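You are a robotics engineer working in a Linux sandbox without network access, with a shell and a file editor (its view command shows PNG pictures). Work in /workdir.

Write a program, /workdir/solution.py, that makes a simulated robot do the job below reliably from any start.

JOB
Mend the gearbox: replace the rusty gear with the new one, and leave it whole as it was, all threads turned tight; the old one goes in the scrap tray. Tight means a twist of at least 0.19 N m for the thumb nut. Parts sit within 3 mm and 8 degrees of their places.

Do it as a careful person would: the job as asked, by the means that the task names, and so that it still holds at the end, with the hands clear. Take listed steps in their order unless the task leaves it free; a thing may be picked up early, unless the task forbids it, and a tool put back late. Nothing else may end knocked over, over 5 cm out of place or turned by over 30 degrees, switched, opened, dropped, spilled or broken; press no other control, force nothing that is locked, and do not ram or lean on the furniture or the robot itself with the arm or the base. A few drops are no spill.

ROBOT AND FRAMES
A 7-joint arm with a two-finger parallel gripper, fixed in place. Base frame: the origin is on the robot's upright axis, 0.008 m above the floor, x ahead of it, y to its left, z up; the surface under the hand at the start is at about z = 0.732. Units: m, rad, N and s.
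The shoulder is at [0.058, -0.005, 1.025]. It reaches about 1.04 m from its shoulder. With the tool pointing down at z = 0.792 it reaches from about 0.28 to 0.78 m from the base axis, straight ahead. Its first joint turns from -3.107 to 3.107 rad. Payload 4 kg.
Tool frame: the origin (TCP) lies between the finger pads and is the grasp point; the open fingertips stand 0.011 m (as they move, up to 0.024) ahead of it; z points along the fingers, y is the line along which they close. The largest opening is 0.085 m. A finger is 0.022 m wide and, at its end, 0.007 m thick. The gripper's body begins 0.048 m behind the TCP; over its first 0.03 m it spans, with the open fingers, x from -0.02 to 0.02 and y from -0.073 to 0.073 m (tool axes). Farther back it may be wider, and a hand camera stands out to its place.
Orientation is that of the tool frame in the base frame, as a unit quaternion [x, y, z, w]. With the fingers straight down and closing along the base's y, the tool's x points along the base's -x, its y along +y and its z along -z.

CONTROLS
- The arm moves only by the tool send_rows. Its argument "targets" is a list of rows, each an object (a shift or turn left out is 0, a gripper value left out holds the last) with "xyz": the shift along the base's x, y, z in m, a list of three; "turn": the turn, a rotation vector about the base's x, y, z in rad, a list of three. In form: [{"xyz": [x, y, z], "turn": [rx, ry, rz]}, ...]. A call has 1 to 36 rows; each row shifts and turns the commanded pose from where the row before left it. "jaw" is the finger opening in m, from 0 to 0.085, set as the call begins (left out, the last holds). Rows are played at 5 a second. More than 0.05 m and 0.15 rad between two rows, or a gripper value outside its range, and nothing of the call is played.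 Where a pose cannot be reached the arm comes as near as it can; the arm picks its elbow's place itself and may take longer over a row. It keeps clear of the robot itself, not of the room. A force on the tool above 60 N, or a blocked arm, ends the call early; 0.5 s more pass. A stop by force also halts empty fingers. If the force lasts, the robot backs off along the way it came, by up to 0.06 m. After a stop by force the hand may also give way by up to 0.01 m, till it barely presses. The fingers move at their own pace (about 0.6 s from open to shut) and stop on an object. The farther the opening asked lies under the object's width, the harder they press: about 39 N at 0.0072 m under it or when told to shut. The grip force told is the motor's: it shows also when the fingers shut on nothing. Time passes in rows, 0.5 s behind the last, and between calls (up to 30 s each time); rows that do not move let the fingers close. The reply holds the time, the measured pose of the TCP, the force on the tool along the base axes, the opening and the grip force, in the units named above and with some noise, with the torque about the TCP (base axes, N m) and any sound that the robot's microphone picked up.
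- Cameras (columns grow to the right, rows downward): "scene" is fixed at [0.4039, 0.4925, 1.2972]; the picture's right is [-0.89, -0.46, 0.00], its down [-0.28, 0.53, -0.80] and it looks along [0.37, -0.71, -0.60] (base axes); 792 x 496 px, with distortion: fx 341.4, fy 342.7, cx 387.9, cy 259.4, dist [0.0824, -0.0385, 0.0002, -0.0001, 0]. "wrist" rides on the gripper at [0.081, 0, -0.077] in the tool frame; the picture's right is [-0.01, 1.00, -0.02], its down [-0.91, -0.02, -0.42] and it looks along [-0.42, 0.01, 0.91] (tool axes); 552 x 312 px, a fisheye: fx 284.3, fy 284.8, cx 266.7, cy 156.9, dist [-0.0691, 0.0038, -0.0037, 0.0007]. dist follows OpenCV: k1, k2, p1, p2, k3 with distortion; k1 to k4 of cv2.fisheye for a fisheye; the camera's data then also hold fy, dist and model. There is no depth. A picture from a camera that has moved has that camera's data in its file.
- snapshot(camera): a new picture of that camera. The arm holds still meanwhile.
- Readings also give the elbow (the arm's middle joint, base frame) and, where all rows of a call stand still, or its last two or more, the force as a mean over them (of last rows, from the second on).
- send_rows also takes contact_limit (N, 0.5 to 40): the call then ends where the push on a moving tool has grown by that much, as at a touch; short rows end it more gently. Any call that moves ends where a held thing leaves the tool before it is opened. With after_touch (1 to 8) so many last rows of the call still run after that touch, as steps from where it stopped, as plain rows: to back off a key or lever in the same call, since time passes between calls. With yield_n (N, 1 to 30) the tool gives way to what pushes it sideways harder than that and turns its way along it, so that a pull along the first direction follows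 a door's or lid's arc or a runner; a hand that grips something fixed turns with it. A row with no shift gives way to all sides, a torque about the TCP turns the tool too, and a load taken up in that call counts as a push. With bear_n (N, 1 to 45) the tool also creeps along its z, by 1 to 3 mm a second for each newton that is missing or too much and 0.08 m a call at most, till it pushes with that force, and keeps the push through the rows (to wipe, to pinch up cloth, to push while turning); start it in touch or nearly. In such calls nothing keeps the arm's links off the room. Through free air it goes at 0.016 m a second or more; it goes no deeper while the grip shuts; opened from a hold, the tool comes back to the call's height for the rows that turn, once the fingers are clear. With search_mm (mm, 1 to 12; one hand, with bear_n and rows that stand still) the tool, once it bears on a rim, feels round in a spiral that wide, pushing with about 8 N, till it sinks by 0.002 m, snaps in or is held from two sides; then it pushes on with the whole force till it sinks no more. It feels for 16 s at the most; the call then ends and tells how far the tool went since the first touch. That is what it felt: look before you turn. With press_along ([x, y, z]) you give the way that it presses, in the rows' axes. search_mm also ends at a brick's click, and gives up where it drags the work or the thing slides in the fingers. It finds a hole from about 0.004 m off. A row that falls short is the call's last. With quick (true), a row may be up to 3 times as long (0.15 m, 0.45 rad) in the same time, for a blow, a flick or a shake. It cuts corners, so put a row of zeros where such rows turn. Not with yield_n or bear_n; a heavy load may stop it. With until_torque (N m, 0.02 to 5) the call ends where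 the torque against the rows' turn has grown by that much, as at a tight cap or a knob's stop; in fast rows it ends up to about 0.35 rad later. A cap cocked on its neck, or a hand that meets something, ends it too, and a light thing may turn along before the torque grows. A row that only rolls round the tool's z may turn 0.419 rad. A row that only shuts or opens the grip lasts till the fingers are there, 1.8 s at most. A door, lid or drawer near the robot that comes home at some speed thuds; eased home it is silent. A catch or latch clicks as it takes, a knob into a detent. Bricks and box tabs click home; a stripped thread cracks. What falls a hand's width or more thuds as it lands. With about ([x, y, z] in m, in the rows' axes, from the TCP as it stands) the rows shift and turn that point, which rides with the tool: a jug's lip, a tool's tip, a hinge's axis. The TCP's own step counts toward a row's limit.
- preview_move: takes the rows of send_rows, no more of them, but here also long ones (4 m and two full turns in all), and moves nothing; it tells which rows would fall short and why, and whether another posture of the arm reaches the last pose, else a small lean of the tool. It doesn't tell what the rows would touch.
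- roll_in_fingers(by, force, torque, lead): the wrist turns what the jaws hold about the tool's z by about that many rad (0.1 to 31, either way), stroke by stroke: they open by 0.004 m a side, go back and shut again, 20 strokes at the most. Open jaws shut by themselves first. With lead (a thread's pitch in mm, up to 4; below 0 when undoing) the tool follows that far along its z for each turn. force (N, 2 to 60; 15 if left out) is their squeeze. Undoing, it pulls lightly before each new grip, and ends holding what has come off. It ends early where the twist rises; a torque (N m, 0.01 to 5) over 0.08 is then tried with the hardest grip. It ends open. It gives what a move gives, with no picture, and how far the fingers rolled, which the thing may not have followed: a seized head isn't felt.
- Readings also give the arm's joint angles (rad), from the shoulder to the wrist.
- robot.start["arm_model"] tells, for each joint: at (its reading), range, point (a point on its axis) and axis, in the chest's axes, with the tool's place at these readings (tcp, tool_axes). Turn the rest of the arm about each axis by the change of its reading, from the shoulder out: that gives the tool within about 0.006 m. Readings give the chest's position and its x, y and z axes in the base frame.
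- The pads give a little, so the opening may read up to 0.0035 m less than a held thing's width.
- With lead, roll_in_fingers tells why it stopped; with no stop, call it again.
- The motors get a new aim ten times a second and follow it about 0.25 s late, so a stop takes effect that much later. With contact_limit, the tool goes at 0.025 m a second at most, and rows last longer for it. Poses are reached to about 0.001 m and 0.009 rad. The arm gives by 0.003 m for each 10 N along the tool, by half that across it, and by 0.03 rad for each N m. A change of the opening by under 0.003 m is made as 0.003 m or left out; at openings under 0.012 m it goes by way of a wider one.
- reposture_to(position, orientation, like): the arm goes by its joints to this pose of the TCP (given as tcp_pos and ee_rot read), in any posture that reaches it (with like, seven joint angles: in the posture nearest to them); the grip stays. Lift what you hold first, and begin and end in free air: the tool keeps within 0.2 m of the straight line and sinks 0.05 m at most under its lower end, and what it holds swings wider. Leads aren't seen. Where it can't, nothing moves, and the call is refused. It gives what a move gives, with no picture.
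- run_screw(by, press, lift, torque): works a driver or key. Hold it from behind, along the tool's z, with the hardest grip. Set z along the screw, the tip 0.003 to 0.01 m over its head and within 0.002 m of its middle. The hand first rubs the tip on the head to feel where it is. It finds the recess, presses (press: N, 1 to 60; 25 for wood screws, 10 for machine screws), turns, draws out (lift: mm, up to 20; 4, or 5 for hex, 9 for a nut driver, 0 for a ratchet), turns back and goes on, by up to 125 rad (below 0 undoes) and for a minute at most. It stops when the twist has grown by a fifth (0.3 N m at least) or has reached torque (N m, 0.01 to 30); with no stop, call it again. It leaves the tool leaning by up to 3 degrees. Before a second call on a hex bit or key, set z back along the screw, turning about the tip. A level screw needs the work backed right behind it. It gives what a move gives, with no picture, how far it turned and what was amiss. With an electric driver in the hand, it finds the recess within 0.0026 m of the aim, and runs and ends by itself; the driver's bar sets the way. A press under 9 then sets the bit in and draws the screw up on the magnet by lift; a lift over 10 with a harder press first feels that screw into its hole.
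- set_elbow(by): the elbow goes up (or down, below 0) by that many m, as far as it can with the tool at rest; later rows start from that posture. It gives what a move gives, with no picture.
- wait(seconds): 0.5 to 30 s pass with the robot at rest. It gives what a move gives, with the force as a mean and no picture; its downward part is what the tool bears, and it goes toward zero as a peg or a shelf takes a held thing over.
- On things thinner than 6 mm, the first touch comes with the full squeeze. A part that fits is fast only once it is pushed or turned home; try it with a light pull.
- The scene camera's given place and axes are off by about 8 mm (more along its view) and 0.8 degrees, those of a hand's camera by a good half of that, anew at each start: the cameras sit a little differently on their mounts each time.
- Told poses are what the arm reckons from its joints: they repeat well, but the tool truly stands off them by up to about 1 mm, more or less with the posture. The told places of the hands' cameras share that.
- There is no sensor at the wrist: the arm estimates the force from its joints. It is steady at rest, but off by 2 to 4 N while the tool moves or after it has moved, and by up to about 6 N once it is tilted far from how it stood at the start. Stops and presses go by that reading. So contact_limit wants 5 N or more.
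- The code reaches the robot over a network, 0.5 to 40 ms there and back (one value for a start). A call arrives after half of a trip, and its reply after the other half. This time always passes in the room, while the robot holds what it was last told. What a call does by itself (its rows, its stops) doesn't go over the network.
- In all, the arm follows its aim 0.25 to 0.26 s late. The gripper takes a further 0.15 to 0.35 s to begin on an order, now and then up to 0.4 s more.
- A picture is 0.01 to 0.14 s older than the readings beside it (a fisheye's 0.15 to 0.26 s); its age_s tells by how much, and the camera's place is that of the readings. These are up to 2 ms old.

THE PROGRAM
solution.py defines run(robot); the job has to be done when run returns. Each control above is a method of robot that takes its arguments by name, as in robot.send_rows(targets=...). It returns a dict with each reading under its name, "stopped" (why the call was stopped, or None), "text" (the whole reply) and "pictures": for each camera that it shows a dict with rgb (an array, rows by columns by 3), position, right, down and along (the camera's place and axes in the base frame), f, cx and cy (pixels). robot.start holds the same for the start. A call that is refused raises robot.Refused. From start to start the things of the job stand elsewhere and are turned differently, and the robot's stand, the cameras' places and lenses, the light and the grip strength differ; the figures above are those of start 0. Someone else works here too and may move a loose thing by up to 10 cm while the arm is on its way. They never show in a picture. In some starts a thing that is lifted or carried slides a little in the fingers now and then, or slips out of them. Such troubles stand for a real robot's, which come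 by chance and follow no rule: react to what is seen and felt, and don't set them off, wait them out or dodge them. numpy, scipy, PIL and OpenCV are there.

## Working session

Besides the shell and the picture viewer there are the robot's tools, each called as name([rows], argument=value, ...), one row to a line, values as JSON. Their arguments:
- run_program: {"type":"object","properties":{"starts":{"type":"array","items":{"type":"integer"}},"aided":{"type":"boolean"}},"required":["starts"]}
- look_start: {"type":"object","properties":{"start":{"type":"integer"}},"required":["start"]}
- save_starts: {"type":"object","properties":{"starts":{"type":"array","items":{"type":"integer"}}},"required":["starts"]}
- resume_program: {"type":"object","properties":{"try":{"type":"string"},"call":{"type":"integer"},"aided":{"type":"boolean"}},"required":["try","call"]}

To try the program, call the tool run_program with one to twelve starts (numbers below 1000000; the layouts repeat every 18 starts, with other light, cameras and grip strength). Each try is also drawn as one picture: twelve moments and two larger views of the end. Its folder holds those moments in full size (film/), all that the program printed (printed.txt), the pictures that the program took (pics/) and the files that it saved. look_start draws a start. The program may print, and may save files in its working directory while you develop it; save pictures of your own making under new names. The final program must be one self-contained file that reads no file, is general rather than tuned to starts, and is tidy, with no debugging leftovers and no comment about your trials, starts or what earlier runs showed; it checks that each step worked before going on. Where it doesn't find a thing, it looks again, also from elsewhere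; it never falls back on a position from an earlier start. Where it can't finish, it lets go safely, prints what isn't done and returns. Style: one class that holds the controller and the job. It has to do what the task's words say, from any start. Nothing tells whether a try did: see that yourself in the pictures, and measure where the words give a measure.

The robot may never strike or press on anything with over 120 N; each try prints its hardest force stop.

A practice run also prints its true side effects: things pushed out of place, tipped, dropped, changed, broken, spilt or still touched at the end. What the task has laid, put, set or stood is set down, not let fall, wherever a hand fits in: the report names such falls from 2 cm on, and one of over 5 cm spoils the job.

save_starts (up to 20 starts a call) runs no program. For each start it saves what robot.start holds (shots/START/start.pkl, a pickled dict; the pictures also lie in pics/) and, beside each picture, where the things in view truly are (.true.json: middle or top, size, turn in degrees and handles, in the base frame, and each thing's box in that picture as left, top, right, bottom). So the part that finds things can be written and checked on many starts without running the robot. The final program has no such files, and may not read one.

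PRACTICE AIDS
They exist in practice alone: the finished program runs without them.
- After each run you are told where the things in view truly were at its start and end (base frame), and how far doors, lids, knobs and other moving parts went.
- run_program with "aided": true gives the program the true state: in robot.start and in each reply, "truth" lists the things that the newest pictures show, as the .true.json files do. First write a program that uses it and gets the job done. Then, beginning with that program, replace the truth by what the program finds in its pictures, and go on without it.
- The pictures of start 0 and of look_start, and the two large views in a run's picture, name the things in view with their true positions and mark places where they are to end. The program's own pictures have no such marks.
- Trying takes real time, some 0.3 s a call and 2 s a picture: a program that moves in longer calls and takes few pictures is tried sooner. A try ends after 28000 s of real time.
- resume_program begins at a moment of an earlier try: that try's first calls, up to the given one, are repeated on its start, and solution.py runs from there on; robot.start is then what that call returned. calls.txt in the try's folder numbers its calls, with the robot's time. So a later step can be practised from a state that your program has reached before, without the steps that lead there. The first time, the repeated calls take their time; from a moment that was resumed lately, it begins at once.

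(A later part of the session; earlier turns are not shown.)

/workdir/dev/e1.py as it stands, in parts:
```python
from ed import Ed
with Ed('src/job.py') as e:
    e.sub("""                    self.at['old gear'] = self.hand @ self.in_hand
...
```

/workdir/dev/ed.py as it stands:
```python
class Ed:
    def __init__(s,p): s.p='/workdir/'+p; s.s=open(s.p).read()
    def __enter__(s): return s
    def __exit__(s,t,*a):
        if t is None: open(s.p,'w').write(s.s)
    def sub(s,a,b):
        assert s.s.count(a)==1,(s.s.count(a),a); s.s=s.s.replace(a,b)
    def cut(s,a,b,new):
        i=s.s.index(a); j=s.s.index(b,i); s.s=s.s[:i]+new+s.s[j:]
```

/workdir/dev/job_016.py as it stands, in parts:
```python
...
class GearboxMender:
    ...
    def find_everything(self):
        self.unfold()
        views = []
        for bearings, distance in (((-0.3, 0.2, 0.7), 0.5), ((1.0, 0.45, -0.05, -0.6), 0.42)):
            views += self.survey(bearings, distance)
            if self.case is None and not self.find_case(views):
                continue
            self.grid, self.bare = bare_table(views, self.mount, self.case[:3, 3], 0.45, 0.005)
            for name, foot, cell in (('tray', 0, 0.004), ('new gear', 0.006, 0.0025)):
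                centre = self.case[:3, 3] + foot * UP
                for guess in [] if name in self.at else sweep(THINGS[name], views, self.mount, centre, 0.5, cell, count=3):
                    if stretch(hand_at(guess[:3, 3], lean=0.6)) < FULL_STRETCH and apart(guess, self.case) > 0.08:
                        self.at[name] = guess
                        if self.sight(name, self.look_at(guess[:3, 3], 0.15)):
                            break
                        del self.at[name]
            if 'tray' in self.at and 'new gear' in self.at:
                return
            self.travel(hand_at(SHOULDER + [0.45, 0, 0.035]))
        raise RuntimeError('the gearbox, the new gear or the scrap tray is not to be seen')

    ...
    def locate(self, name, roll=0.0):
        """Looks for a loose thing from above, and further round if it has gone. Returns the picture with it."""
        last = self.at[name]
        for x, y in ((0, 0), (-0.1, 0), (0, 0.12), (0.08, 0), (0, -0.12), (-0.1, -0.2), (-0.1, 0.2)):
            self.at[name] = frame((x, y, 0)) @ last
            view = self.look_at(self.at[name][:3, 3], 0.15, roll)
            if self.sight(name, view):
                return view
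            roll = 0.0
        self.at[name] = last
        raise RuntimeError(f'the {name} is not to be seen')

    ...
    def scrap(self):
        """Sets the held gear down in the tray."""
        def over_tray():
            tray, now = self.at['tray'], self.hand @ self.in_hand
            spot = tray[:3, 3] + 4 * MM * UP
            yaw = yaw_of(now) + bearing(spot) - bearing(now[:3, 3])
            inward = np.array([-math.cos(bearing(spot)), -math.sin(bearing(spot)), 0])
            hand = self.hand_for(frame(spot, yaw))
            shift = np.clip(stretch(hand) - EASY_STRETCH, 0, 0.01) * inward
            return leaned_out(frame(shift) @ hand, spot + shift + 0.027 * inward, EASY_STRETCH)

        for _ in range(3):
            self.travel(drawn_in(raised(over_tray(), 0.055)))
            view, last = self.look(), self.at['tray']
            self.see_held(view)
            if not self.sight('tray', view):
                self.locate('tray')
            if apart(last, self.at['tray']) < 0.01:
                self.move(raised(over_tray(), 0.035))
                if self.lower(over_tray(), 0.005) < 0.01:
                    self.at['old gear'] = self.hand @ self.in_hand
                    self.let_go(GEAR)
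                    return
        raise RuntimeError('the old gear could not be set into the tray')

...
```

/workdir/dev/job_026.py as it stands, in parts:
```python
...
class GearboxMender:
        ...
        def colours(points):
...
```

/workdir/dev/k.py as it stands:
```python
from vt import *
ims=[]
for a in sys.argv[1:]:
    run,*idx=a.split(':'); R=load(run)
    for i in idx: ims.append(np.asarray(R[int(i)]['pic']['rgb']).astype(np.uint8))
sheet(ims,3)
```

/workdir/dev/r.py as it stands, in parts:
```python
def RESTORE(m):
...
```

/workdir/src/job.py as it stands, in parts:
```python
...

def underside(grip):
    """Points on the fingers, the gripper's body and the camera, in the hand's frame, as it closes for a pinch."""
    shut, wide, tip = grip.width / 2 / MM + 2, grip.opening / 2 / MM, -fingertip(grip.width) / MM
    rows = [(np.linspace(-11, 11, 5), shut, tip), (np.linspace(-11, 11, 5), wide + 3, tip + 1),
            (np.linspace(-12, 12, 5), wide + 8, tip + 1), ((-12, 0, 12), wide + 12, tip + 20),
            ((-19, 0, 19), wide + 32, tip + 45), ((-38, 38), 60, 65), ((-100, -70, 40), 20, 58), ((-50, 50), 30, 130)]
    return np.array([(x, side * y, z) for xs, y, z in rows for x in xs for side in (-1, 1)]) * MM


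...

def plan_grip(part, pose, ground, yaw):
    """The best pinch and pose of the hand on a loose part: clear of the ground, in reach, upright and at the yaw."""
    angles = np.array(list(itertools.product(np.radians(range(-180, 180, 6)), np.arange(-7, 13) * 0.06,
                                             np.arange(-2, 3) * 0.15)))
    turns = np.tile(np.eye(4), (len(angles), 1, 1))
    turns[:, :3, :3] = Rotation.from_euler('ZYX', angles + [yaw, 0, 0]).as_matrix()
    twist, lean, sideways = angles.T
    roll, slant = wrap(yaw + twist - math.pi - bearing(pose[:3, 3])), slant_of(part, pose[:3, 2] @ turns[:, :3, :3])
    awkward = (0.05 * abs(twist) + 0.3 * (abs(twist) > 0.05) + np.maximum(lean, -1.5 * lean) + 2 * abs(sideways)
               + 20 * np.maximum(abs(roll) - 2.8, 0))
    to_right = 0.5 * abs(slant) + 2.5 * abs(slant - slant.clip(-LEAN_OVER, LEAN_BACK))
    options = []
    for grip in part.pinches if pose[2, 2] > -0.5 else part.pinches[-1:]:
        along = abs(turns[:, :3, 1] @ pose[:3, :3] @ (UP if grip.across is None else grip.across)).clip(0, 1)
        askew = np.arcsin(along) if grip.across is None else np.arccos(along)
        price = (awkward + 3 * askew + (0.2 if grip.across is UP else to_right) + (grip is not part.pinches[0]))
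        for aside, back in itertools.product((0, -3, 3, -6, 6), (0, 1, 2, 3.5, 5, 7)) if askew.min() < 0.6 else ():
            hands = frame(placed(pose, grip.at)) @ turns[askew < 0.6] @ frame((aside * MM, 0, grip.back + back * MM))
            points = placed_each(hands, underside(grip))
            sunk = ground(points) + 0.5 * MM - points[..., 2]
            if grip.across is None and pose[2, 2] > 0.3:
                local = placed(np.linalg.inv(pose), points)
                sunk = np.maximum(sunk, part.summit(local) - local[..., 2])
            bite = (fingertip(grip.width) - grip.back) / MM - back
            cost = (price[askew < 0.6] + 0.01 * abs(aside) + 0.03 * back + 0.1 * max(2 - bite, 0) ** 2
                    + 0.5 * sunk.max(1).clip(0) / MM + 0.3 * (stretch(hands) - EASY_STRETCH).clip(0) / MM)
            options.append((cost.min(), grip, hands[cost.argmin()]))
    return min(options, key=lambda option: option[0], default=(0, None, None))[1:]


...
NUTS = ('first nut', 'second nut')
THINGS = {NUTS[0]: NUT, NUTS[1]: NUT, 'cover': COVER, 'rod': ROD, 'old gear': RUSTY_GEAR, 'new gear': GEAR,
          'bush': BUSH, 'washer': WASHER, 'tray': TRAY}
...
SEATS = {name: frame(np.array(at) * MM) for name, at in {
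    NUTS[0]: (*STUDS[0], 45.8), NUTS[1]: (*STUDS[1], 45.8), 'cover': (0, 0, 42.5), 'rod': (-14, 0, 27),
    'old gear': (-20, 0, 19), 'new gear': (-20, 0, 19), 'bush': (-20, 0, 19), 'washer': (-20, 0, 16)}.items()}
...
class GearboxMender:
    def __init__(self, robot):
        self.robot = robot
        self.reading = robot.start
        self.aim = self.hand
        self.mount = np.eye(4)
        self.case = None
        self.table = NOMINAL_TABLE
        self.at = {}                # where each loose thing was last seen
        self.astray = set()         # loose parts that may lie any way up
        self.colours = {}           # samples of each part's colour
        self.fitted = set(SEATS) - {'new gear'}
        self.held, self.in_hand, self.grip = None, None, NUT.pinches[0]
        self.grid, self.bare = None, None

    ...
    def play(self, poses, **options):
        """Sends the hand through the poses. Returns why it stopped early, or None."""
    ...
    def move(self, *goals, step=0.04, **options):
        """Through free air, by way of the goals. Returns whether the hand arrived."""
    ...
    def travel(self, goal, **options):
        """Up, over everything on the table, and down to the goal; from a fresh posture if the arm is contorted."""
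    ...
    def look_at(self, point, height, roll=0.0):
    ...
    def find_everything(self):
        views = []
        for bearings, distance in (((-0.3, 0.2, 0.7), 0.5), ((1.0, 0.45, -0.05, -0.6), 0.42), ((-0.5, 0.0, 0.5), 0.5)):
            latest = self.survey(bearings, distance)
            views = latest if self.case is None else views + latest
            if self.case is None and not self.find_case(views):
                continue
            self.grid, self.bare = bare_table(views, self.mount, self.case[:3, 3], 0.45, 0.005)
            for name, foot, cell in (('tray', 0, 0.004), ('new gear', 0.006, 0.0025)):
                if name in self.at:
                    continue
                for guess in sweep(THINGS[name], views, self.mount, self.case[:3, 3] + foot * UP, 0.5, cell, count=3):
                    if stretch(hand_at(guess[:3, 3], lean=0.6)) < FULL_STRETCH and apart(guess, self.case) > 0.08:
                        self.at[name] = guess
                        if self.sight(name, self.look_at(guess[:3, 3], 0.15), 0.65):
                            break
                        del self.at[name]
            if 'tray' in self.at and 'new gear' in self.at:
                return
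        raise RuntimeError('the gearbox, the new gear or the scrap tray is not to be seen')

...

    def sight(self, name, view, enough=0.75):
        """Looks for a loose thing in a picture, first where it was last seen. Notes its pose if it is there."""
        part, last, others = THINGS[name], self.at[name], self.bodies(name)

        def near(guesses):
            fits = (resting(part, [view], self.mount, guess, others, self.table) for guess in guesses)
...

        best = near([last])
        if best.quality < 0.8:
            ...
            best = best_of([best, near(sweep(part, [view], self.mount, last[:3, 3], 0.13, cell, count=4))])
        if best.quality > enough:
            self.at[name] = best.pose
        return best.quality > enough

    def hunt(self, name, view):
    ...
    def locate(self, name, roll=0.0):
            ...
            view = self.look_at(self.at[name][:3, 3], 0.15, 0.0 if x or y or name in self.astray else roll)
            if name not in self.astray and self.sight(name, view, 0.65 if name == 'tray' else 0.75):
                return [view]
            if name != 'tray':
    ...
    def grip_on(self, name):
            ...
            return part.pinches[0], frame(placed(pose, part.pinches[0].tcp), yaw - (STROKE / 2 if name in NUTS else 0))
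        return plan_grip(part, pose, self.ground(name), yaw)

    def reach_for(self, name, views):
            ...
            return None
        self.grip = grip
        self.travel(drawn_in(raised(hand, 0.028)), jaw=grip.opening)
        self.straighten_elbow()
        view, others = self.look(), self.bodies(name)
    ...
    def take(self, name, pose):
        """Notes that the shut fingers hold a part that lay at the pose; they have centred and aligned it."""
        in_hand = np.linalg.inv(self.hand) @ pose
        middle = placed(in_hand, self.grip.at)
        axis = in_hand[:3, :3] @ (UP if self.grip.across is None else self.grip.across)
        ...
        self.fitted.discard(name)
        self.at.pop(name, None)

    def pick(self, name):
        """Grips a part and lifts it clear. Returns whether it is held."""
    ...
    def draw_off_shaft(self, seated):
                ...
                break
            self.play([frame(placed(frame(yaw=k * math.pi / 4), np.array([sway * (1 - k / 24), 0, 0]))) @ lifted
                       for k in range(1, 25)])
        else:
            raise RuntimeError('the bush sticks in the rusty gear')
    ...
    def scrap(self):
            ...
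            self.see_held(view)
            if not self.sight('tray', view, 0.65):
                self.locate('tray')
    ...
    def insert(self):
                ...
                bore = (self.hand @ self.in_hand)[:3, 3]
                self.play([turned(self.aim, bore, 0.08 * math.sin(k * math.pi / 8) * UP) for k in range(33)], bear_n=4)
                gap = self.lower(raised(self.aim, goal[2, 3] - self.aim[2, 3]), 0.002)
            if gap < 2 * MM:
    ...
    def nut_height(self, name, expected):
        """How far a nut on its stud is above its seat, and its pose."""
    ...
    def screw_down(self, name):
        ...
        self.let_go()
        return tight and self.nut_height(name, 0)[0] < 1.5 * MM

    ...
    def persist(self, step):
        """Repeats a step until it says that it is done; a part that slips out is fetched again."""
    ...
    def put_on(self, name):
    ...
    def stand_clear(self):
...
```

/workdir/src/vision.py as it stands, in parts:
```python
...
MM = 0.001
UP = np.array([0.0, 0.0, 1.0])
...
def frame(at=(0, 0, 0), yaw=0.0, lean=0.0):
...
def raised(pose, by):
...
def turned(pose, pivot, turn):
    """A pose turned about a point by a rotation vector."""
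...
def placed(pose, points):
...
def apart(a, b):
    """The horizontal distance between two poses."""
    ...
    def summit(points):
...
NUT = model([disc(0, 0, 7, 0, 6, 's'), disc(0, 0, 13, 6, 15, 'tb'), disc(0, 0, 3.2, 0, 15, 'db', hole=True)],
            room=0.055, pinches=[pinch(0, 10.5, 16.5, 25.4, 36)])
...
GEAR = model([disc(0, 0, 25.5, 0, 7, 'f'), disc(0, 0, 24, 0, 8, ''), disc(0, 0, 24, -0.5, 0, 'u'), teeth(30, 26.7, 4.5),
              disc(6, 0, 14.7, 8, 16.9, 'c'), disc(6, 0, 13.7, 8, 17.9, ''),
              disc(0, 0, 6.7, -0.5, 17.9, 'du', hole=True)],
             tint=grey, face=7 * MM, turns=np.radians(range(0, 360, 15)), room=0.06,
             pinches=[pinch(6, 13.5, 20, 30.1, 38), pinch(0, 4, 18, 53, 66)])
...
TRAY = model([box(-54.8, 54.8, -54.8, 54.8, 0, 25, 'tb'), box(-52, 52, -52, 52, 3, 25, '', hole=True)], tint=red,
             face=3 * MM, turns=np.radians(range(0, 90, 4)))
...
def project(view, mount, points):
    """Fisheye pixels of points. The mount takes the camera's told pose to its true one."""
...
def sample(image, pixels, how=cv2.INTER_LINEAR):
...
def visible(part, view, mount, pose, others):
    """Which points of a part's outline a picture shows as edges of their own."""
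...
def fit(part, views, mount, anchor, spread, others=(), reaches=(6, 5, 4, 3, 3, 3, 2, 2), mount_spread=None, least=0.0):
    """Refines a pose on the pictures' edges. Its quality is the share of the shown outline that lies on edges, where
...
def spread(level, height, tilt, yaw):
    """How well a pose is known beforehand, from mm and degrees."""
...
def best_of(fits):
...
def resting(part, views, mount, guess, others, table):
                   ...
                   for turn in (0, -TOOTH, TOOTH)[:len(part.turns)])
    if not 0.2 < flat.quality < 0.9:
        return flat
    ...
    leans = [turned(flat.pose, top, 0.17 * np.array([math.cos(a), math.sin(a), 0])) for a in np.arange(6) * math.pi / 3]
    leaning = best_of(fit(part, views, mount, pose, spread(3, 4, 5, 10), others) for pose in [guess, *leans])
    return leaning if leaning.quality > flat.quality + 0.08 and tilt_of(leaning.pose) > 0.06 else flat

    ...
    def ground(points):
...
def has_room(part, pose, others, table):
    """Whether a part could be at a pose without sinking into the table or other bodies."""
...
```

```bash
cd /workdir/dev; cp ../src/job.py job_034.py; cp ../src/vision.py vision_034.py; cat > e2.py <<'EOF'
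from ed import Ed
with Ed('src/job.py') as e:
    e.cut("    rows = [(np.linspace(-11, 11, 5), shut, tip)", "    return np.array([(x, side * y, z)", """    pad, link = np.linspace(-11.5, 11.5, 5), (-19, 0, 19)
    rows = [(pad, shut, tip), (pad, wide + 3, tip + 1), (pad, wide + 8, tip + 1), (pad[::4], wide + 2, tip + 15),
            (pad[::2], wide + 12, tip + 20), (pad[::4], wide + 2, tip + 32), (link, wide + 12, tip + 41),
            (link, wide + 32, tip + 45), (link, wide + 1, tip + 54), (link, 8, 48),
            ((-38, 38), 20, 65), ((-38, 38), 60, 65), ((-100, -70, 40), 20, 58), ((-50, 50), 30, 130)]
""")
    e.sub("""def underside(grip):""", '''def swaying(poses, radius):
    """The poses, shifted along a level spiral that closes in on the last one."""
    return [frame(placed(frame(yaw=k * math.pi / 4), np.array([radius * (1 - k / len(poses)), 0, 0]))) @ pose
            for k, pose in enumerate(poses, 1)]


def underside(grip):''')
    e.sub("""            self.play([frame(placed(frame(yaw=k * math.pi / 4), np.array([sway * (1 - k / 24), 0, 0]))) @ lifted
                       for k in range(1, 25)])
""", """            self.play(swaying([lifted] * 24, sway))
""")
    e.sub("""                self.play([turned(self.aim, bore, 0.08 * math.sin(k * math.pi / 8) * UP) for k in range(33)], bear_n=4)
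""", """                meshing = [turned(self.aim, bore, 0.08 * math.sin(k * math.pi / 8) * UP) for k in range(33)]
                self.play(swaying(meshing, MM), bear_n=4)
""")
    e.sub('''def plan_grip(part, pose, ground, yaw):
    """The best pinch and pose of the hand on a loose part: clear of the ground, in reach, upright and at the yaw."""
''', '''def plan_grip(part, pose, ground, yaw, missed):
    """The best pinch and pose of the hand on a loose part: clear of the ground, in reach, upright, at the yaw, and
    unlike the poses that have missed it."""
''')
    e.sub("""            options.append((cost.min(), grip""", """            for miss in missed:
                cost += 2 * np.exp(-(((hands - miss) / [0.5, 0.5, 0.5, 0.03]) ** 2).sum((1, 2)))
            options.append((cost.min(), grip""")
    e.sub("self.ground(name), yaw)", "self.ground(name), yaw, self.missed)")
    e.sub("""        self.fitted = set(SEATS)""", """        self.missed = []            # poses in which the hand has reached for a part in vain
        self.fitted = set(SEATS)""")
    e.sub("""        self.grip = grip
        self.travel(""", """        self.grip = grip
        self.missed.append(hand)
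        self.travel(""")
    e.sub("""        in_hand = np.linalg.inv(self.hand) @ pose
        middle""", """        if THINGS[name] is GEAR:    # the fingertips have come to rest on its face, which tells its height
            tips = placed(np.linalg.inv(pose) @ self.hand, underside(self.grip))
            gap = (tips[:, 2] - GEAR.summit(tips)).min()
            pose = pose @ frame(gap * UP) if abs(gap) < 3 * MM else pose
        in_hand = np.linalg.inv(self.hand) @ pose
        middle""")
    e.sub("""        self.at.pop(name, None)
""", """        self.at.pop(name, None)
        self.missed.clear()
""")
    e.sub("return tight and self.nut_height(name, 0)[0] < 1.5 * MM", "return tight and self.nut_height(name, 0)[0] < 3 * MM")
EOF
python3 e2.py; cat restore.py; cat m2.py; cat bz.py; grep -n '^28[0-9]\|^ *28[0-9]' ../runs/034_start61/calls.txt | cut -c1-150
```

```text
"""usage: restore.py run call -> prints a snippet that restores the program's state at that call"""
import sys,pickle,numpy as np
R=pickle.load(open(f'/workdir/runs/{sys.argv[1]}/recs.pkl','rb')); call=int(sys.argv[2])
r=[r for r in R if r['call']>call][0]
a=lambda x:'np.array(%r)'%(np.round(x,7).tolist(),)
print('def RESTORE(m):')
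print('    m.case=%s; m.mount=%s; m.table=m.case[2,3]; m.fitted=%r'%(a(r['case']),a(r['mount']),r['fitted']))
print('    m.at={%s}'%', '.join('%r:%s'%(k,a(v)) for k,v in r['at'].items()))
print('    m.grid=level_grid(m.case[:3,3],.45,.005); m.bare=(m.grid[...,0]>.33)&(m.grid[...,0]<m.case[0,3]+.03)&(abs(m.grid[...,1]-m.case[1,3])<.22)')
print('    G.calls=%d'%call)
if r['held'] and len(sys.argv)>3: print('    m.held=%r; m.in_hand=%s; m.grip=THINGS[m.held].pinches[0]'%(r['held'],a(r['in_hand'])))
def MAIN(m):
    RESTORE(m); top = m.aim; bore = (m.hand @ m.in_hand)[:3, 3]
    TR('start')
    def tw(a): return [turned(top, bore, a * math.sin(k * math.pi / 6) * UP) for k in range(1, 25)]
    def sway(a): return [frame((a * (1 - k / 36) * math.cos(k * math.pi / 4), a * (1 - k / 36) * math.sin(k * math.pi / 4), 0)) @ top for k in range(1, 37)]
    def rock(a): return [turned(top, bore + 0.004 * UP, a * (1 - k / 18) * math.sin(k * math.pi / 3) * ax) for ax in np.eye(3)[:2] for k in range(1, 19)]
    def bob(a): return [raised(top, a * ((k // 2) % 2)) for k in range(1, 18)] + [top]
    for name, poses in (('sway1', sway(0.001)), ('tw.1', tw(0.1)), ('tw.25', tw(0.25)), ('bob', bob(0.004)), ('rock.03', rock(0.03)), ('rock.06', rock(0.06)), ('sway2', sway(0.002)), ('rock.1', rock(0.1))):
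        m.play(poses); print(m.reading['contact_force'], end=' ')
        if TR(name) < 2: break
        print()
def BZ():
    G.m.look(); d = {t['name']: (round((t['foot_top_z'][0] - G.m.table) * 1e3 - 19), t['tilt'], int(t['yaw'])) for t in G.truth}
    return d.get('gear bush', (-9,)), d.get('rusty gear', (-9,))
def TR(tag=''):
    b, g = BZ(); print(tag, *b, '/', *g, end='; '); return b[0]
280:280 741.4 s send_rows
281:281 743.7 s send_rows
282:282 744.9 s send_rows
283:283 747.6 s send_rows
284:284 749.1 s send_rows
285:285 750.8 s send_rows
286:286 753.5 s send_rows
287:287 753.5 s snapshot
288:288 757.7 s send_rows
289:289 757.7 s snapshot
```

```bash
cd /workdir; python3 dev/restore.py 034_start61 284 > dev/r.py; cat > dev/m6.py <<'EOF'
def MAIN(m):
    RESTORE(m); m.astray.add('second nut')
    m.move(raised(m.aim, 0.03))
    pose = m.case @ SEATS[NUTS[0]]
    view = m.look_at(pose[:3, 3], 0.06)
    shown = placed(pose, NUT.core[visible(NUT, view, m.mount, pose, [])])
    m.colours[NUTS[0]] = sample(view.rgb, project(view, m.mount, shown)[None])
    m.persist(lambda: m.put_on('second nut')); m.stand_clear(); print('done')
EOF
cat dev/r.py dev/m6.py > dev/s.py; dev/build.sh dev dev/s.py
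```

```text
(no output)
```

resume_program(try="034_start61", call=284, aided=true)

```text
start 61: the program ran to its end; ended at 1080 s after 133 calls; force stops 0; side effects: none; picture: runs/035_start61/film.png
truly, at the start (base frame, m): gear case middle [0.61, -0.047, 0.777], turned -88.0 degrees; gear middle [0.79, 0.196, 0.755], turned 145.0 degrees; drive pinion middle [0.609, 0.009, 0.786], turned -88.0 degrees; drive slider middle [0.612, -0.112, 0.773], turned -88.0 degrees; gear case cover middle [0.61, -0.042, 0.798], turned -88.0 degrees; thumb nut middle [0.559, -0.009, 0.8], turned -88.0 degrees; thumb nut middle [0.662, -0.086, 0.8], turned -88.0 degrees; scrap tray top [0.686, -0.253, 0.75], turned -125.0 degrees; gear board middle [0.656, 0.298, 0.755], turned -128.0 degrees
truly, at the end (base frame, m): gear case middle [0.611, -0.047, 0.777], turned -88.0 degrees; drive pinion middle [0.609, 0.009, 0.786], turned -88.0 degrees; drive slider middle [0.613, -0.112, 0.773], turned -89.0 degrees; slider wiper middle [0.613, -0.114, 0.781], turned -88.0 degrees; gear case cover middle [0.611, -0.042, 0.798], turned -89.0 degrees; thumb nut middle [0.559, -0.009, 0.8], turned 11.0 degrees; thumb nut middle [0.662, -0.086, 0.8], turned 68.0 degrees; rusty gear middle [0.685, -0.253, 0.759], turned -107.0 degrees; scrap tray top [0.686, -0.253, 0.75], turned -125.0 degrees; scrap tray middle [0.686, -0.253, 0.759], turned -125.0 degrees; gearbox leaflet middle [0.926, 0.015, 0.879], turned -97.0 degrees; gear board middle [0.656, 0.298, 0.755], turned -128.0 degrees
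done
sim 1080.1 real 613 calls 417
```

```bash
cd /workdir; grep 'HUNT\|PLAN\|<pick\|<put_on\|in hand\|<screw\| roll ' runs/035_start61/log.txt | cut -c1-220; for s in 54 58; do grep -A22 ">locate \['tray'\]" runs/034_start$s/log.txt | cut -c1-150 | head -12;  grep HUNT runs/034_start$s/log.txt; done
```

```text
[293 765]    HUNT second nut 0.88 [525.0, 1.2, 754.3] tilt 180 []
[293 765]    PLAN second nut 36 roll 0.0 tilt 0.24 pinch [-6.0, 0.0, -20.0]
[299 783]    <pick True
[301 789]    in hand [-4.2, 0.3, 16.1, 99.1, -136.3, -11.9]
[305 796]    <put_on False
[318 828]    HUNT second nut 0.85 [462.2, -177.1, 759.8] tilt 73 [([0.559, -0.009, 0.8], 0), ([0.462, -0.177, 0.759], 72)]
[318 828]    PLAN second nut 36 roll -0.71 tilt 0.24 pinch [0.0, -0.0, -16.5]
[324 848]    <pick True
[326 853]    in hand [8.0, -0.0, 4.1, 27.4, -54.7, -48.2]
[330 860]    <put_on False
[339 883]    PLAN second nut 36 roll 0.0 tilt 0.0 pinch [-0.0, 0.0, -16.5]
[345 895]    <pick True
[347 899]    in hand [-2.5, 0.2, 2.8, -2.1, 1.4, -93.4]
[349 903]    in hand [-2.7, 0.1, 2.8, -2.0, 1.4, -93.4]
[353 910]    <put_on False
[360 924]    PLAN second nut 36 roll -0.0 tilt 0.0 pinch [0.0, 0.0, -16.5]
[366 935]    <pick True
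[368 939]    in hand [-0.3, -0.1, -0.6, 0.1, -0.1, -94.1]
[412 1075]    roll 0 {'by': 16, 'lead': 1.0, 'torque': 0.35} p [661.3, -86.2, 817.2] aimerr [-0.3, -0.2, -2.3] f [-1.9, -1.1, 0.4] tz 0.1 w 0.0379 j3,7 -0.382 -0.719 fingers rolled: 3.351 strokes: 4 stopped: the twist at
[415 1077]    <screw_down True
[415 1077]    <put_on True
[143 411]  >locate ['tray'] 
[144 415]    send 17 {'jaw': 0.085} p [556.4, -165.5, 883.2] aimerr [0.7, -0.2, 0.5] f [-0.5, 0.8, -1.3] tz 0.01 w 0.0851 j3,7 0.152 0.087 
[145 415]   snap 31
[145 415]   >sight ['tray'] 
[145 415]      fit TRAY 1 q 0.98 d [0.1, 0.3, 0.8, 0.0, -0.0, 0.3] at [555.8, -165.0, 733.5]
[145 415]      fit TRAY 1 q 0.35 d [-0.5, 0.5, -0.3, -0.0, -0.0, 6.4] at [555.3, -164.7, 732.4]
[145 415]      fit TRAY 1 q 0.4 d [-0.2, 0.8, -0.5, -0.0, -0.0, -7.4] at [555.3, -164.6, 732.3]
[145 415]    <sight True
[145 415]  >sight ['old gear'] 
[145 415]      fit RUSTY 1 q 0.79 d [-0.9, -0.8, -0.0, 0.0, 0.0, 6.7] at [555.7, -163.8, 735.7]
[145 415]      fit RUSTY 1 q 0.74 d [-0.7, -1.0, 0.0, -0.0, 0.0, 16.7] at [555.7, -163.8, 735.7]
[145 415]      fit RUSTY 1 q 0.82 d [-1.0, -0.7, -0.0, 0.0, 0.0, -2.6] at [555.6, -163.8, 735.7]
[251 710]    HUNT second nut 0.68 [430.9, -29.5, 739.9] tilt 0 [([0.513, 0.084, 0.786], 0), ([0.43, -0.03, 0.74], 0)]
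[133 377]   >locate ['tray'] old gear
[134 383]    send 16 {} p [637.5, 23.6, 890.6] aimerr [0.7, 0.4, 0.4] f [-0.8, 1.1, -1.9] tz -0.32 w 0.03 j3,7 0.173 0.099 
[135 383]   snap 30
[135 383]    >sight ['tray'] old gear
[135 383]      fit TRAY 1 q 0.82 d [-1.1, 0.2, 0.0, -0.0, 0.0, -0.1] at [635.7, 23.5, 740.3]
[135 383]      fit TRAY 1 q 0.31 d [-0.8, 0.0, -0.0, 0.0, 0.0, 2.8] at [636.1, 23.4, 740.2]
[135 383]      fit TRAY 1 q 0.23 d [-0.6, -0.4, 0.0, 0.0, 0.0, -2.5] at [636.3, 22.8, 740.3]
[135 383]      fit TRAY 1 q 0.81 d [-1.1, 0.2, 0.1, 0.0, 0.0, -0.1] at [635.7, 23.5, 740.3]
[135 383]      fit TRAY 1 q 0.82 d [0.1, -2.9, 1.7, -3.9, 0.3, -0.3] at [635.8, 24.6, 741.8]
[135 383]      fit TRAY 1 q 0.83 d [3.5, -1.3, 1.1, -0.9, -8.0, 0.1] at [635.7, 24.2, 741.0]
[135 383]      fit TRAY 1 q 0.87 d [3.4, 1.4, 0.9, 1.3, -7.7, -0.0] at [635.6, 22.8, 740.9]
[135 383]      fit TRAY 1 q 0.84 d [-0.1, 3.3, 1.0, 5.6, 0.5, 0.3] at [635.6, 22.7, 741.0]
[170 475]    HUNT rod 0.77 [500.7, 110.7, 745.4] tilt 0 [([0.501, 0.11, 0.745], 0)]
```

```bash
cd /workdir; awk '{c=substr($1,2)+0} c>=246&&c<=254' runs/034_start54/log.txt | cut -c1-150 | grep -v "q 0\.[0-4]"; awk '{c=substr($1,2)+0} c>=165&&c<=173' runs/034_start58/log.txt | cut -c1-150| grep -v "q 0\.[0-4]";  awk '{c=substr($1,2)+0} c>=132&&c<=133' runs/034_start58/log.txt | cut -c1-150| grep -v "q 0\.[0-4]"
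```

```text
[246 698]    send 13 {'jaw': 0.085} p [429.7, -29.7, 884.3] aimerr [0.1, -0.6, 0.6] f [0.0, 1.0, -0.8] tz -0.11 w 0.0851 j3,7 -0.01 -0.014 
[247 698]   snap 57
[247 698]    >sight ['second nut'] 
[247 698]      fit NUT 1 q 0.72 d [1.8, 1.3, -0.0, -0.0, 0.0, -0.0] at [431.7, -29.7, 733.7]
[247 698]      fit NUT 1 q 0.72 d [1.6, 1.2, -0.4, -0.0, -0.0, -0.0] at [431.5, -29.6, 733.3]
[247 698]      fit NUT 1 q 0.75 d [0.6, -0.4, 0.2, 0.4, -0.1, -0.0] at [431.8, -27.9, 734.0]
[247 698]      fit NUT 1 q 0.7 d [1.0, 1.3, 0.3, 4.8, -1.8, -0.0] at [431.1, -28.4, 733.9]
[247 698]      fit NUT 1 q 0.73 d [0.8, 1.7, 0.4, 4.9, -3.2, 0.0] at [431.4, -30.5, 734.0]
[247 698]      fit NUT 1 q 0.68 d [-0.8, 0.7, 0.4, 1.1, 1.1, 0.0] at [431.8, -31.1, 734.1]
[247 698]      fit NUT 1 q 0.77 d [-0.9, -0.2, 0.8, -1.0, 2.3, -0.0] at [433.0, -30.3, 734.6]
[247 698]      fit NUT 1 q 0.72 d [-0.4, -1.1, 0.6, -2.3, 2.6, -0.0] at [432.7, -28.8, 734.3]
[247 698]      fit NUT 1 q 0.74 d [0.1, 0.4, 0.0, 0.0, -0.0, -0.0] at [431.7, -29.7, 733.7]
[247 698]      fit NUT 1 q 0.76 d [0.2, 0.4, 0.0, 0.0, -0.4, -0.0] at [431.8, -29.7, 733.8]
[247 698]      fit NUT 1 q 0.78 d [0.0, -0.6, 0.1, 0.4, -0.4, -0.0] at [431.7, -27.8, 733.9]
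[247 698]      fit NUT 1 q 0.76 d [1.7, -0.1, 0.3, 1.0, -5.3, 0.0] at [431.2, -28.6, 734.0]
[247 698]      fit NUT 1 q 0.7 d [1.8, 0.5, 0.4, 0.7, -5.8, 0.0] at [431.4, -30.5, 734.0]
[247 698]      fit NUT 1 q 0.67 d [0.0, 1.2, 0.5, 2.2, 0.6, 0.0] at [431.7, -31.0, 734.3]
[247 698]      fit NUT 1 q 0.75 d [-0.8, 0.6, 0.8, 0.9, 2.4, -0.0] at [433.0, -30.3, 734.6]
[247 698]      fit NUT 1 q 0.72 d [-1.1, -0.4, 0.5, 0.1, 3.1, -0.0] at [432.8, -28.9, 734.3]
[247 698]      fit NUT 1 q 0.5 d [0.1, -0.2, 0.1, 0.6, -0.1, -0.0] at [511.9, 81.9, 734.1]
[247 698]    <sight False
[247 698]    >hunt ['second nut'] 
[248 703]    send 18 {} p [430.1, -29.4, 892.8] aimerr [0.5, -0.3, -0.3] f [1.4, 0.9, -0.9] tz -0.08 w 0.0851 j3,7 0.485 -1.749 
[249 703]   snap 58
[250 710]    send 32 {} p [429.9, -29.4, 893.0] aimerr [0.3, -0.3, -0.1] f [1.1, -0.1, -1.5] tz -0.04 w 0.0851 j3,7 -0.487 1.745 
[251 710]   snap 59
[251 710]    HUNT second nut 0.68 [430.9, -29.5, 739.9] tilt 0 [([0.513, 0.084, 0.786], 0), ([0.43, -0.03, 0.74], 0)]
[251 710]   >reach_for ['second nut'] 
[251 710]    >grip_on ['second nut'] 
[251 710]    PLAN second nut 36 roll 0.0 tilt 0.0 pinch [0.0, 0.0, -16.5]
[252 720]    send 22 {'jaw': 0.036000000000000004} p [430.8, -30.0, 786.5] aimerr [-0.1, -0.5, -0.5] f [0.3, -0.1, -0.1] tz 0.02 w 0.0365 j3,7 0.054 0
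[253 720]   snap 60
[253 720]      fit NUT 4 q 0.74 d [-0.3, 0.2, 0.8, 0.0, -0.0, 0.0] at [430.7, -29.3, 732.7]
[253 720]      fit NUT 4 q 0.77 d [0.1, 0.3, 0.8, 0.7, -1.7, 0.0] at [431.1, -29.1, 732.8]
[253 720]      fit NUT 4 q 0.75 d [0.4, -2.1, 0.3, -7.6, -1.6, 0.0] at [431.0, -28.9, 732.8]
[253 720]      fit NUT 4 q 0.76 d [2.4, -1.0, 0.3, -3.5, -9.5, 0.1] at [430.9, -29.0, 732.8]
[253 720]      fit NUT 4 q 0.76 d [2.4, 1.3, 0.4, 4.8, -9.6, 0.1] at [430.9, -29.3, 732.8]
[253 720]      fit NUT 4 q 0.75 d [0.5, 2.2, 0.3, 8.5, -2.0, 0.0] at [431.2, -29.5, 732.8]
[253 720]      fit NUT 4 q 0.75 d [-1.6, 1.2, 0.2, 4.5, 6.0, -0.0] at [431.2, -29.4, 732.8]
[253 720]      fit NUT 4 q 0.76 d [-1.7, -1.0, 0.2, -3.6, 6.3, -0.0] at [431.2, -29.0, 732.8]
[253 720]      fit NUT 1 q 0.99 d [-0.2, -0.0, 0.0, 0.0, -0.0, 0.0] at [430.5, -29.3, 732.7]
[254 722]    send 5 {} p [431.1, -29.1, 779.6] aimerr [0.6, 0.2, -0.1] f [-0.4, 0.7, -1.4] tz 0.08 w 0.0365 j3,7 0.052 0.072 
[165 460]    send 12 {'jaw': 0.085} p [501.7, 126.2, 889.7] aimerr [0.1, -0.5, -0.7] f [-1.2, 0.6, 1.3] tz -0.25 w 0.0851 j3,7 -0.344 1.035 
[166 460]   snap 38
[166 460]    >sight ['rod'] 
[166 460]      fit ROD 1 q 0.74 d [0.4, 0.1, -0.3, 0.0, -0.0, 0.1] at [501.7, 126.3, 740.1]
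[166 460]      fit ROD 1 q 0.53 d [0.4, 0.1, -0.4, -0.0, -0.0, -3.9] at [501.7, 126.3, 740.0]
[166 460]      fit ROD 1 q 0.55 d [0.4, -0.0, -0.5, 0.0, 0.0, 4.0] at [501.7, 126.3, 740.0]
[166 460]      fit ROD 1 q 0.83 d [1.6, 0.1, -3.0, -0.1, -1.9, 0.1] at [501.6, 125.1, 737.4]
[166 460]      fit ROD 1 q 0.71 d [2.3, 0.1, -1.5, 0.3, -10.4, -0.1] at [501.6, 125.6, 738.4]
[166 460]      fit ROD 1 q 0.83 d [2.4, 1.5, -3.0, 5.6, -6.2, -0.3] at [501.3, 124.8, 736.9]
[166 460]      fit ROD 1 q 0.84 d [1.0, 1.5, -4.7, 5.1, 1.8, -0.2] at [501.3, 124.1, 735.5]
[166 460]      fit ROD 1 q 0.84 d [0.3, -0.2, -5.5, -0.8, 4.5, 0.0] at [501.5, 123.7, 734.9]
[166 460]      fit ROD 1 q 0.83 d [0.9, -1.6, -3.8, -5.7, 1.6, 0.0] at [501.8, 124.5, 736.3]
[166 460]      fit ROD 1 q 0.82 d [1.9, -1.3, -2.0, -6.1, -6.8, 0.2] at [501.8, 125.3, 737.9]
[166 460]      fit ROD 1 q 0.74 d [0.4, 0.1, -0.3, 0.0, -0.0, -1.5] at [501.7, 126.3, 740.1]
[166 460]      fit ROD 1 q 0.54 d [0.4, 0.1, -0.4, 0.0, -0.0, 1.7] at [501.7, 126.3, 740.0]
[166 460]      fit ROD 1 q 0.55 d [0.4, -0.0, -0.5, 0.0, 0.0, 2.4] at [501.7, 126.3, 740.0]
[166 460]      fit ROD 1 q 0.83 d [1.7, 0.0, -3.0, -0.2, -1.9, -1.5] at [501.6, 125.1, 737.4]
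[166 460]      fit ROD 1 q 0.72 d [2.3, 0.1, -1.5, 0.3, -10.4, -0.1] at [501.6, 125.6, 738.4]
[166 460]      fit ROD 1 q 0.83 d [2.3, 1.5, -2.9, 5.7, -6.2, -0.3] at [501.4, 124.8, 737.0]
[166 460]      fit ROD 1 q 0.85 d [1.0, 1.6, -4.8, 4.9, 1.6, -0.2] at [501.3, 124.0, 735.4]
[166 460]      fit ROD 1 q 0.84 d [0.3, -0.2, -5.5, -0.8, 4.5, 0.0] at [501.5, 123.7, 734.9]
[166 460]      fit ROD 1 q 0.84 d [0.9, -1.6, -3.8, -5.7, 1.6, 0.1] at [501.8, 124.5, 736.3]
[166 460]      fit ROD 1 q 0.82 d [1.9, -1.3, -2.0, -6.1, -6.8, 0.2] at [501.8, 125.3, 737.9]
[166 460]      fit ROD 1 q 0.56 d [0.4, 1.2, 1.7, -6.3, -4.2, -0.4] at [604.1, 52.9, 742.1]
[166 460]      fit ROD 1 q 0.57 d [0.6, 1.2, 1.0, -1.6, -2.8, -1.5] at [605.1, 52.3, 741.3]
[166 460]    <sight False
[166 460]    >hunt ['rod'] 
[167 468]    send 27 {} p [501.9, 126.9, 899.2] aimerr [0.3, 0.2, -1.4] f [-0.4, -0.3, 0.4] tz -0.03 w 0.0851 j3,7 0.487 -1.724 
[168 468]   snap 39
[169 475]    send 32 {} p [501.5, 127.0, 899.1] aimerr [-0.1, 0.3, -1.5] f [-0.8, 0.1, 1.4] tz -0.12 w 0.0851 j3,7 -0.532 1.691 
[170 475]   snap 40
[170 475]    HUNT rod 0.77 [500.7, 110.7, 745.4] tilt 0 [([0.501, 0.11, 0.745], 0)]
[170 475]   >reach_for ['rod'] 
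[170 475]    >grip_on ['rod'] 
[170 475]    PLAN rod 44 roll 1.23 tilt 0.0 pinch [-0.0, 0.0, -21.0]
[171 487]    send 13 {'jaw': 0.044} p [501.2, 127.0, 794.3] aimerr [-0.5, -0.2, -0.1] f [-1.1, 0.6, 1.3] tz 0.09 w 0.0445 j3,7 -0.269 0.997 
[172 487]   snap 41
[172 487]      fit ROD 4 q 0.77 d [0.2, 0.0, -0.0, -0.0, 0.0, -0.1] at [501.7, 127.0, 741.4]
[172 487]      fit ROD 4 q 0.55 d [0.4, 0.1, -0.3, -0.0, -0.0, -3.9] at [501.7, 126.8, 741.2]
[172 487]      fit ROD 4 q 0.53 d [0.4, -0.1, -0.3, -0.0, 0.0, -0.8] at [501.7, 126.8, 741.1]
[172 487]      fit ROD 4 q 0.77 d [0.2, -0.0, 0.0, -0.2, 0.0, -0.1] at [501.7, 127.0, 741.4]
[172 487]      fit ROD 4 q 0.62 d [0.7, 0.3, -0.4, 1.8, -5.8, 0.1] at [501.9, 127.7, 741.0]
[172 487]      fit ROD 4 q 0.77 d [0.6, 1.2, 0.2, 8.3, -4.3, -0.0] at [501.6, 127.0, 741.5]
[172 487]      fit ROD 4 q 0.77 d [-0.7, 1.1, 0.1, 7.7, 5.3, 0.0] at [501.6, 126.9, 741.4]
[172 487]      fit ROD 4 q 0.63 d [-0.8, -0.2, 0.3, -1.7, 6.8, 0.1] at [501.5, 126.4, 741.8]
[172 487]      fit ROD 4 q 0.77 d [-0.6, -1.2, 0.1, -8.7, 4.3, -0.0] at [501.7, 126.9, 741.4]
[172 487]      fit ROD 4 q 0.77 d [0.7, -1.1, 0.2, -8.1, -5.3, -0.0] at [501.7, 127.0, 741.5]
[172 487]      fit ROD 1 q 0.84 d [0.1, 0.0, -0.0, -0.0, 0.0, -0.1] at [501.7, 126.9, 741.4]
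[173 490]    send 5 {} p [501.1, 126.7, 786.8] aimerr [-0.6, -0.2, 0.4] f [-1.1, -0.4, 0.9] tz -0.12 w 0.0445 j3,7 -0.262 0.988 
[132 377]    send 20 {} p [634.7, 18.2, 833.6] aimerr [-0.0, 0.4, -0.2] f [-0.9, -0.1, 0.4] tz -0.09 w 0.03 j3,7 -0.108 1.127 
[133 377]   snap 29
[133 377]   >see_held [] old gear
[133 377]      fit RUSTY 1 q 0.66 d [0.3, 0.1, -0.0, 0.0, 0.1, 0.2] at [636.6, 23.3, 799.4]
[133 377]      fit RUSTY 1 q 0.68 d [-0.2, 0.2, -0.7, 0.4, 1.7, -0.1] at [636.3, 21.9, 800.5]
[133 377]    in hand [0.3, 0.2, -0.6, 0.0, 0.3, 1.0]
[133 377]    <see_held True
[133 377]   >sight ['tray'] old gear
[133 377]      fit TRAY 1 q 0.76 d [-1.4, 0.5, -0.4, -0.0, -0.0, -0.1] at [635.4, 23.8, 739.9]
[133 377]      fit TRAY 1 q 0.75 d [-1.4, 0.5, -0.4, -0.4, -0.0, -0.0] at [635.4, 23.7, 739.9]
[133 377]      fit TRAY 1 q 0.8 d [0.5, -3.6, -0.7, -3.7, -1.7, 0.6] at [636.0, 24.5, 739.0]
[133 377]      fit TRAY 1 q 0.74 d [1.8, -2.2, -4.4, 0.8, 2.9, -1.8] at [632.9, 24.0, 735.4]
[133 377]      fit TRAY 1 q 0.76 d [2.5, 2.0, -2.0, 4.4, -10.5, -0.0] at [634.0, 23.5, 737.7]
[133 377]      fit TRAY 1 q 0.76 d [-0.0, 4.2, 0.3, 9.2, 0.1, 0.1] at [635.4, 23.7, 739.9]
[133 377]      fit TRAY 1 q 0.74 d [-2.5, 2.0, -2.2, 4.9, 4.7, 0.1] at [637.0, 23.5, 737.5]
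[133 377]      fit TRAY 1 q 0.86 d [-1.8, -1.3, 0.1, 1.0, 2.7, 0.7] at [637.3, 24.6, 740.0]
[133 377]      fit TRAY 1 q 0.65 d [0.6, -1.1, -0.5, 0.0, 0.0, 0.1] at [635.4, 26.2, 739.8]
[133 377]      fit TRAY 1 q 0.73 d [-0.0, -3.6, -1.9, -0.0, 3.5, -0.1] at [634.8, 23.7, 738.4]
[133 377]      fit TRAY 1 q 0.69 d [-0.1, -3.9, -0.1, -8.9, 0.4, -0.1] at [635.3, 26.6, 739.3]
[133 377]      fit TRAY 1 q 0.68 d [1.3, -5.5, -5.5, -5.4, -0.7, -0.6] at [632.2, 23.3, 734.0]
[133 377]      fit TRAY 1 q 0.77 d [2.1, -0.4, -4.2, 4.3, -6.8, -0.1] at [633.2, 23.3, 735.7]
[133 377]      fit TRAY 1 q 0.76 d [-0.0, 1.8, 0.0, 9.2, 0.1, -0.0] at [635.4, 23.7, 739.9]
[133 377]      fit TRAY 1 q 0.76 d [-2.6, -0.4, -2.5, 4.9, 5.0, -0.0] at [636.9, 23.5, 737.3]
[133 377]      fit TRAY 1 q 0.71 d [-2.9, -1.8, 1.8, -4.7, 5.7, 0.3] at [636.0, 26.4, 741.3]
[133 377]      fit TRAY 1 q 0.6 d [1.6, -0.5, -0.4, -0.0, -0.0, 2.1] at [635.4, 48.9, 739.8]
[133 377]      fit TRAY 1 q 0.52 d [0.5, 0.1, -1.9, 1.0, -3.1, 0.3] at [634.7, 47.8, 738.3]
[133 377]      fit TRAY 1 q 0.58 d [-0.3, 0.0, -0.4, 0.1, 9.4, -0.1] at [635.4, 52.9, 739.8]
[133 377]      fit TRAY 1 q 0.52 d [-1.4, -2.4, -3.8, -6.6, -0.8, 1.8] at [633.6, 45.0, 736.2]
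[133 377]      fit TRAY 1 q 0.62 d [1.1, -0.1, 0.1, -0.7, -9.4, -0.1] at [635.5, 45.7, 740.1]
[133 377]      fit TRAY 1 q 0.54 d [-0.5, 1.4, 1.6, 1.4, 0.4, -0.5] at [637.4, 46.4, 741.6]
[133 377]      fit TRAY 1 q 0.63 d [0.8, 1.5, -0.2, 1.6, 4.7, 0.3] at [637.6, 51.8, 739.9]
[133 377]      fit TRAY 1 q 0.52 d [-0.7, 0.2, 3.7, 7.5, 4.1, -3.5] at [651.4, 27.7, 744.2]
[133 377]      fit TRAY 1 q 0.5 d [-1.4, -1.7, -1.6, 3.8, 2.7, -3.7] at [654.8, 27.0, 739.0]
[133 377]    <sight False
[133 377]   >locate ['tray'] old gear
```

```bash
cd /workdir/dev; cat > e3.py <<'EOF'
from ed import Ed
with Ed('src/vision.py') as e:
    e.sub("""    leaning = best_of(fit(part, views, mount, pose, spread(3, 4, 5, 10), others) for pose in [guess, *leans])
""", """    fits = (fit(part, views, mount, pose, spread(3, 4, 5, 10), others) for pose in [guess, *leans])
    leaning = best_of(f for f in fits if has_room(part, f.pose, others, table - MM))
""")
    e.sub("    if not 0.2 < flat.quality < 0.9:", "    if part is TRAY or not 0.2 < flat.quality < 0.9:")
with Ed('src/job.py') as e:
    e.sub("def sight(self, name, view, enough=0.75):", "def sight(self, name, view, enough=0.65):")
    e.sub("""        if best.quality > enough:
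            self.at[name] = best.pose
        return best.quality > enough
""", """        found = best.quality > (enough if apart(best.pose, last) < 8 * MM else 0.65 if part is TRAY else 0.72)
        if found:
            self.at[name] = best.pose
        return found
""")
    e.sub("self.sight(name, self.look_at(guess[:3, 3], 0.15), 0.65)", "self.sight(name, self.look_at(guess[:3, 3], 0.15))")
    e.sub("self.sight(name, view, 0.65 if name == 'tray' else 0.75)", "self.sight(name, view)")
    e.sub("self.sight('tray', view, 0.65)", "self.sight('tray', view)")
EOF
python3 e3.py; python3 k.py 034_start54:57:58:52 034_start58:38:29:39
```

```text
(no output)
```

View /workdir/pics/a.png

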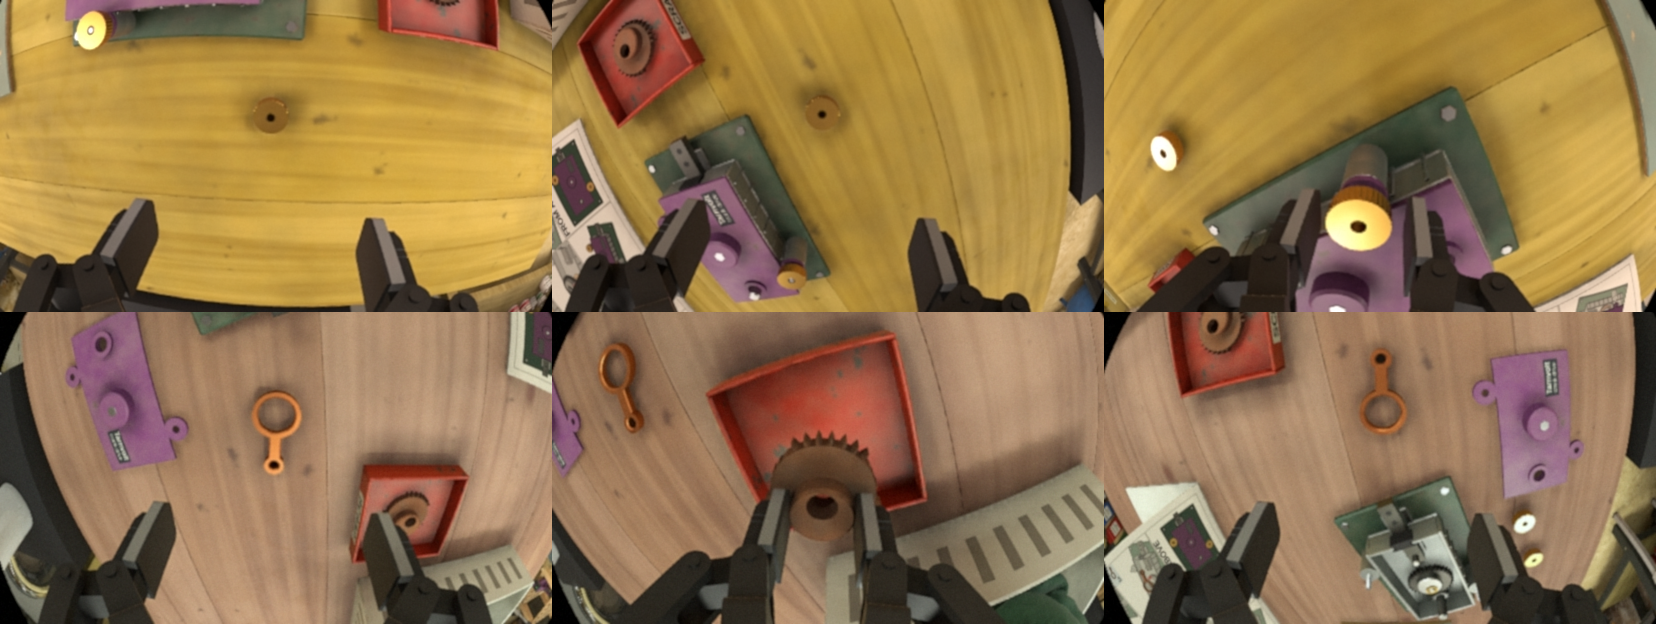

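```bash
cd /workdir; dev/build.sh dev dev/m5.py
```

```text
(no output)
```

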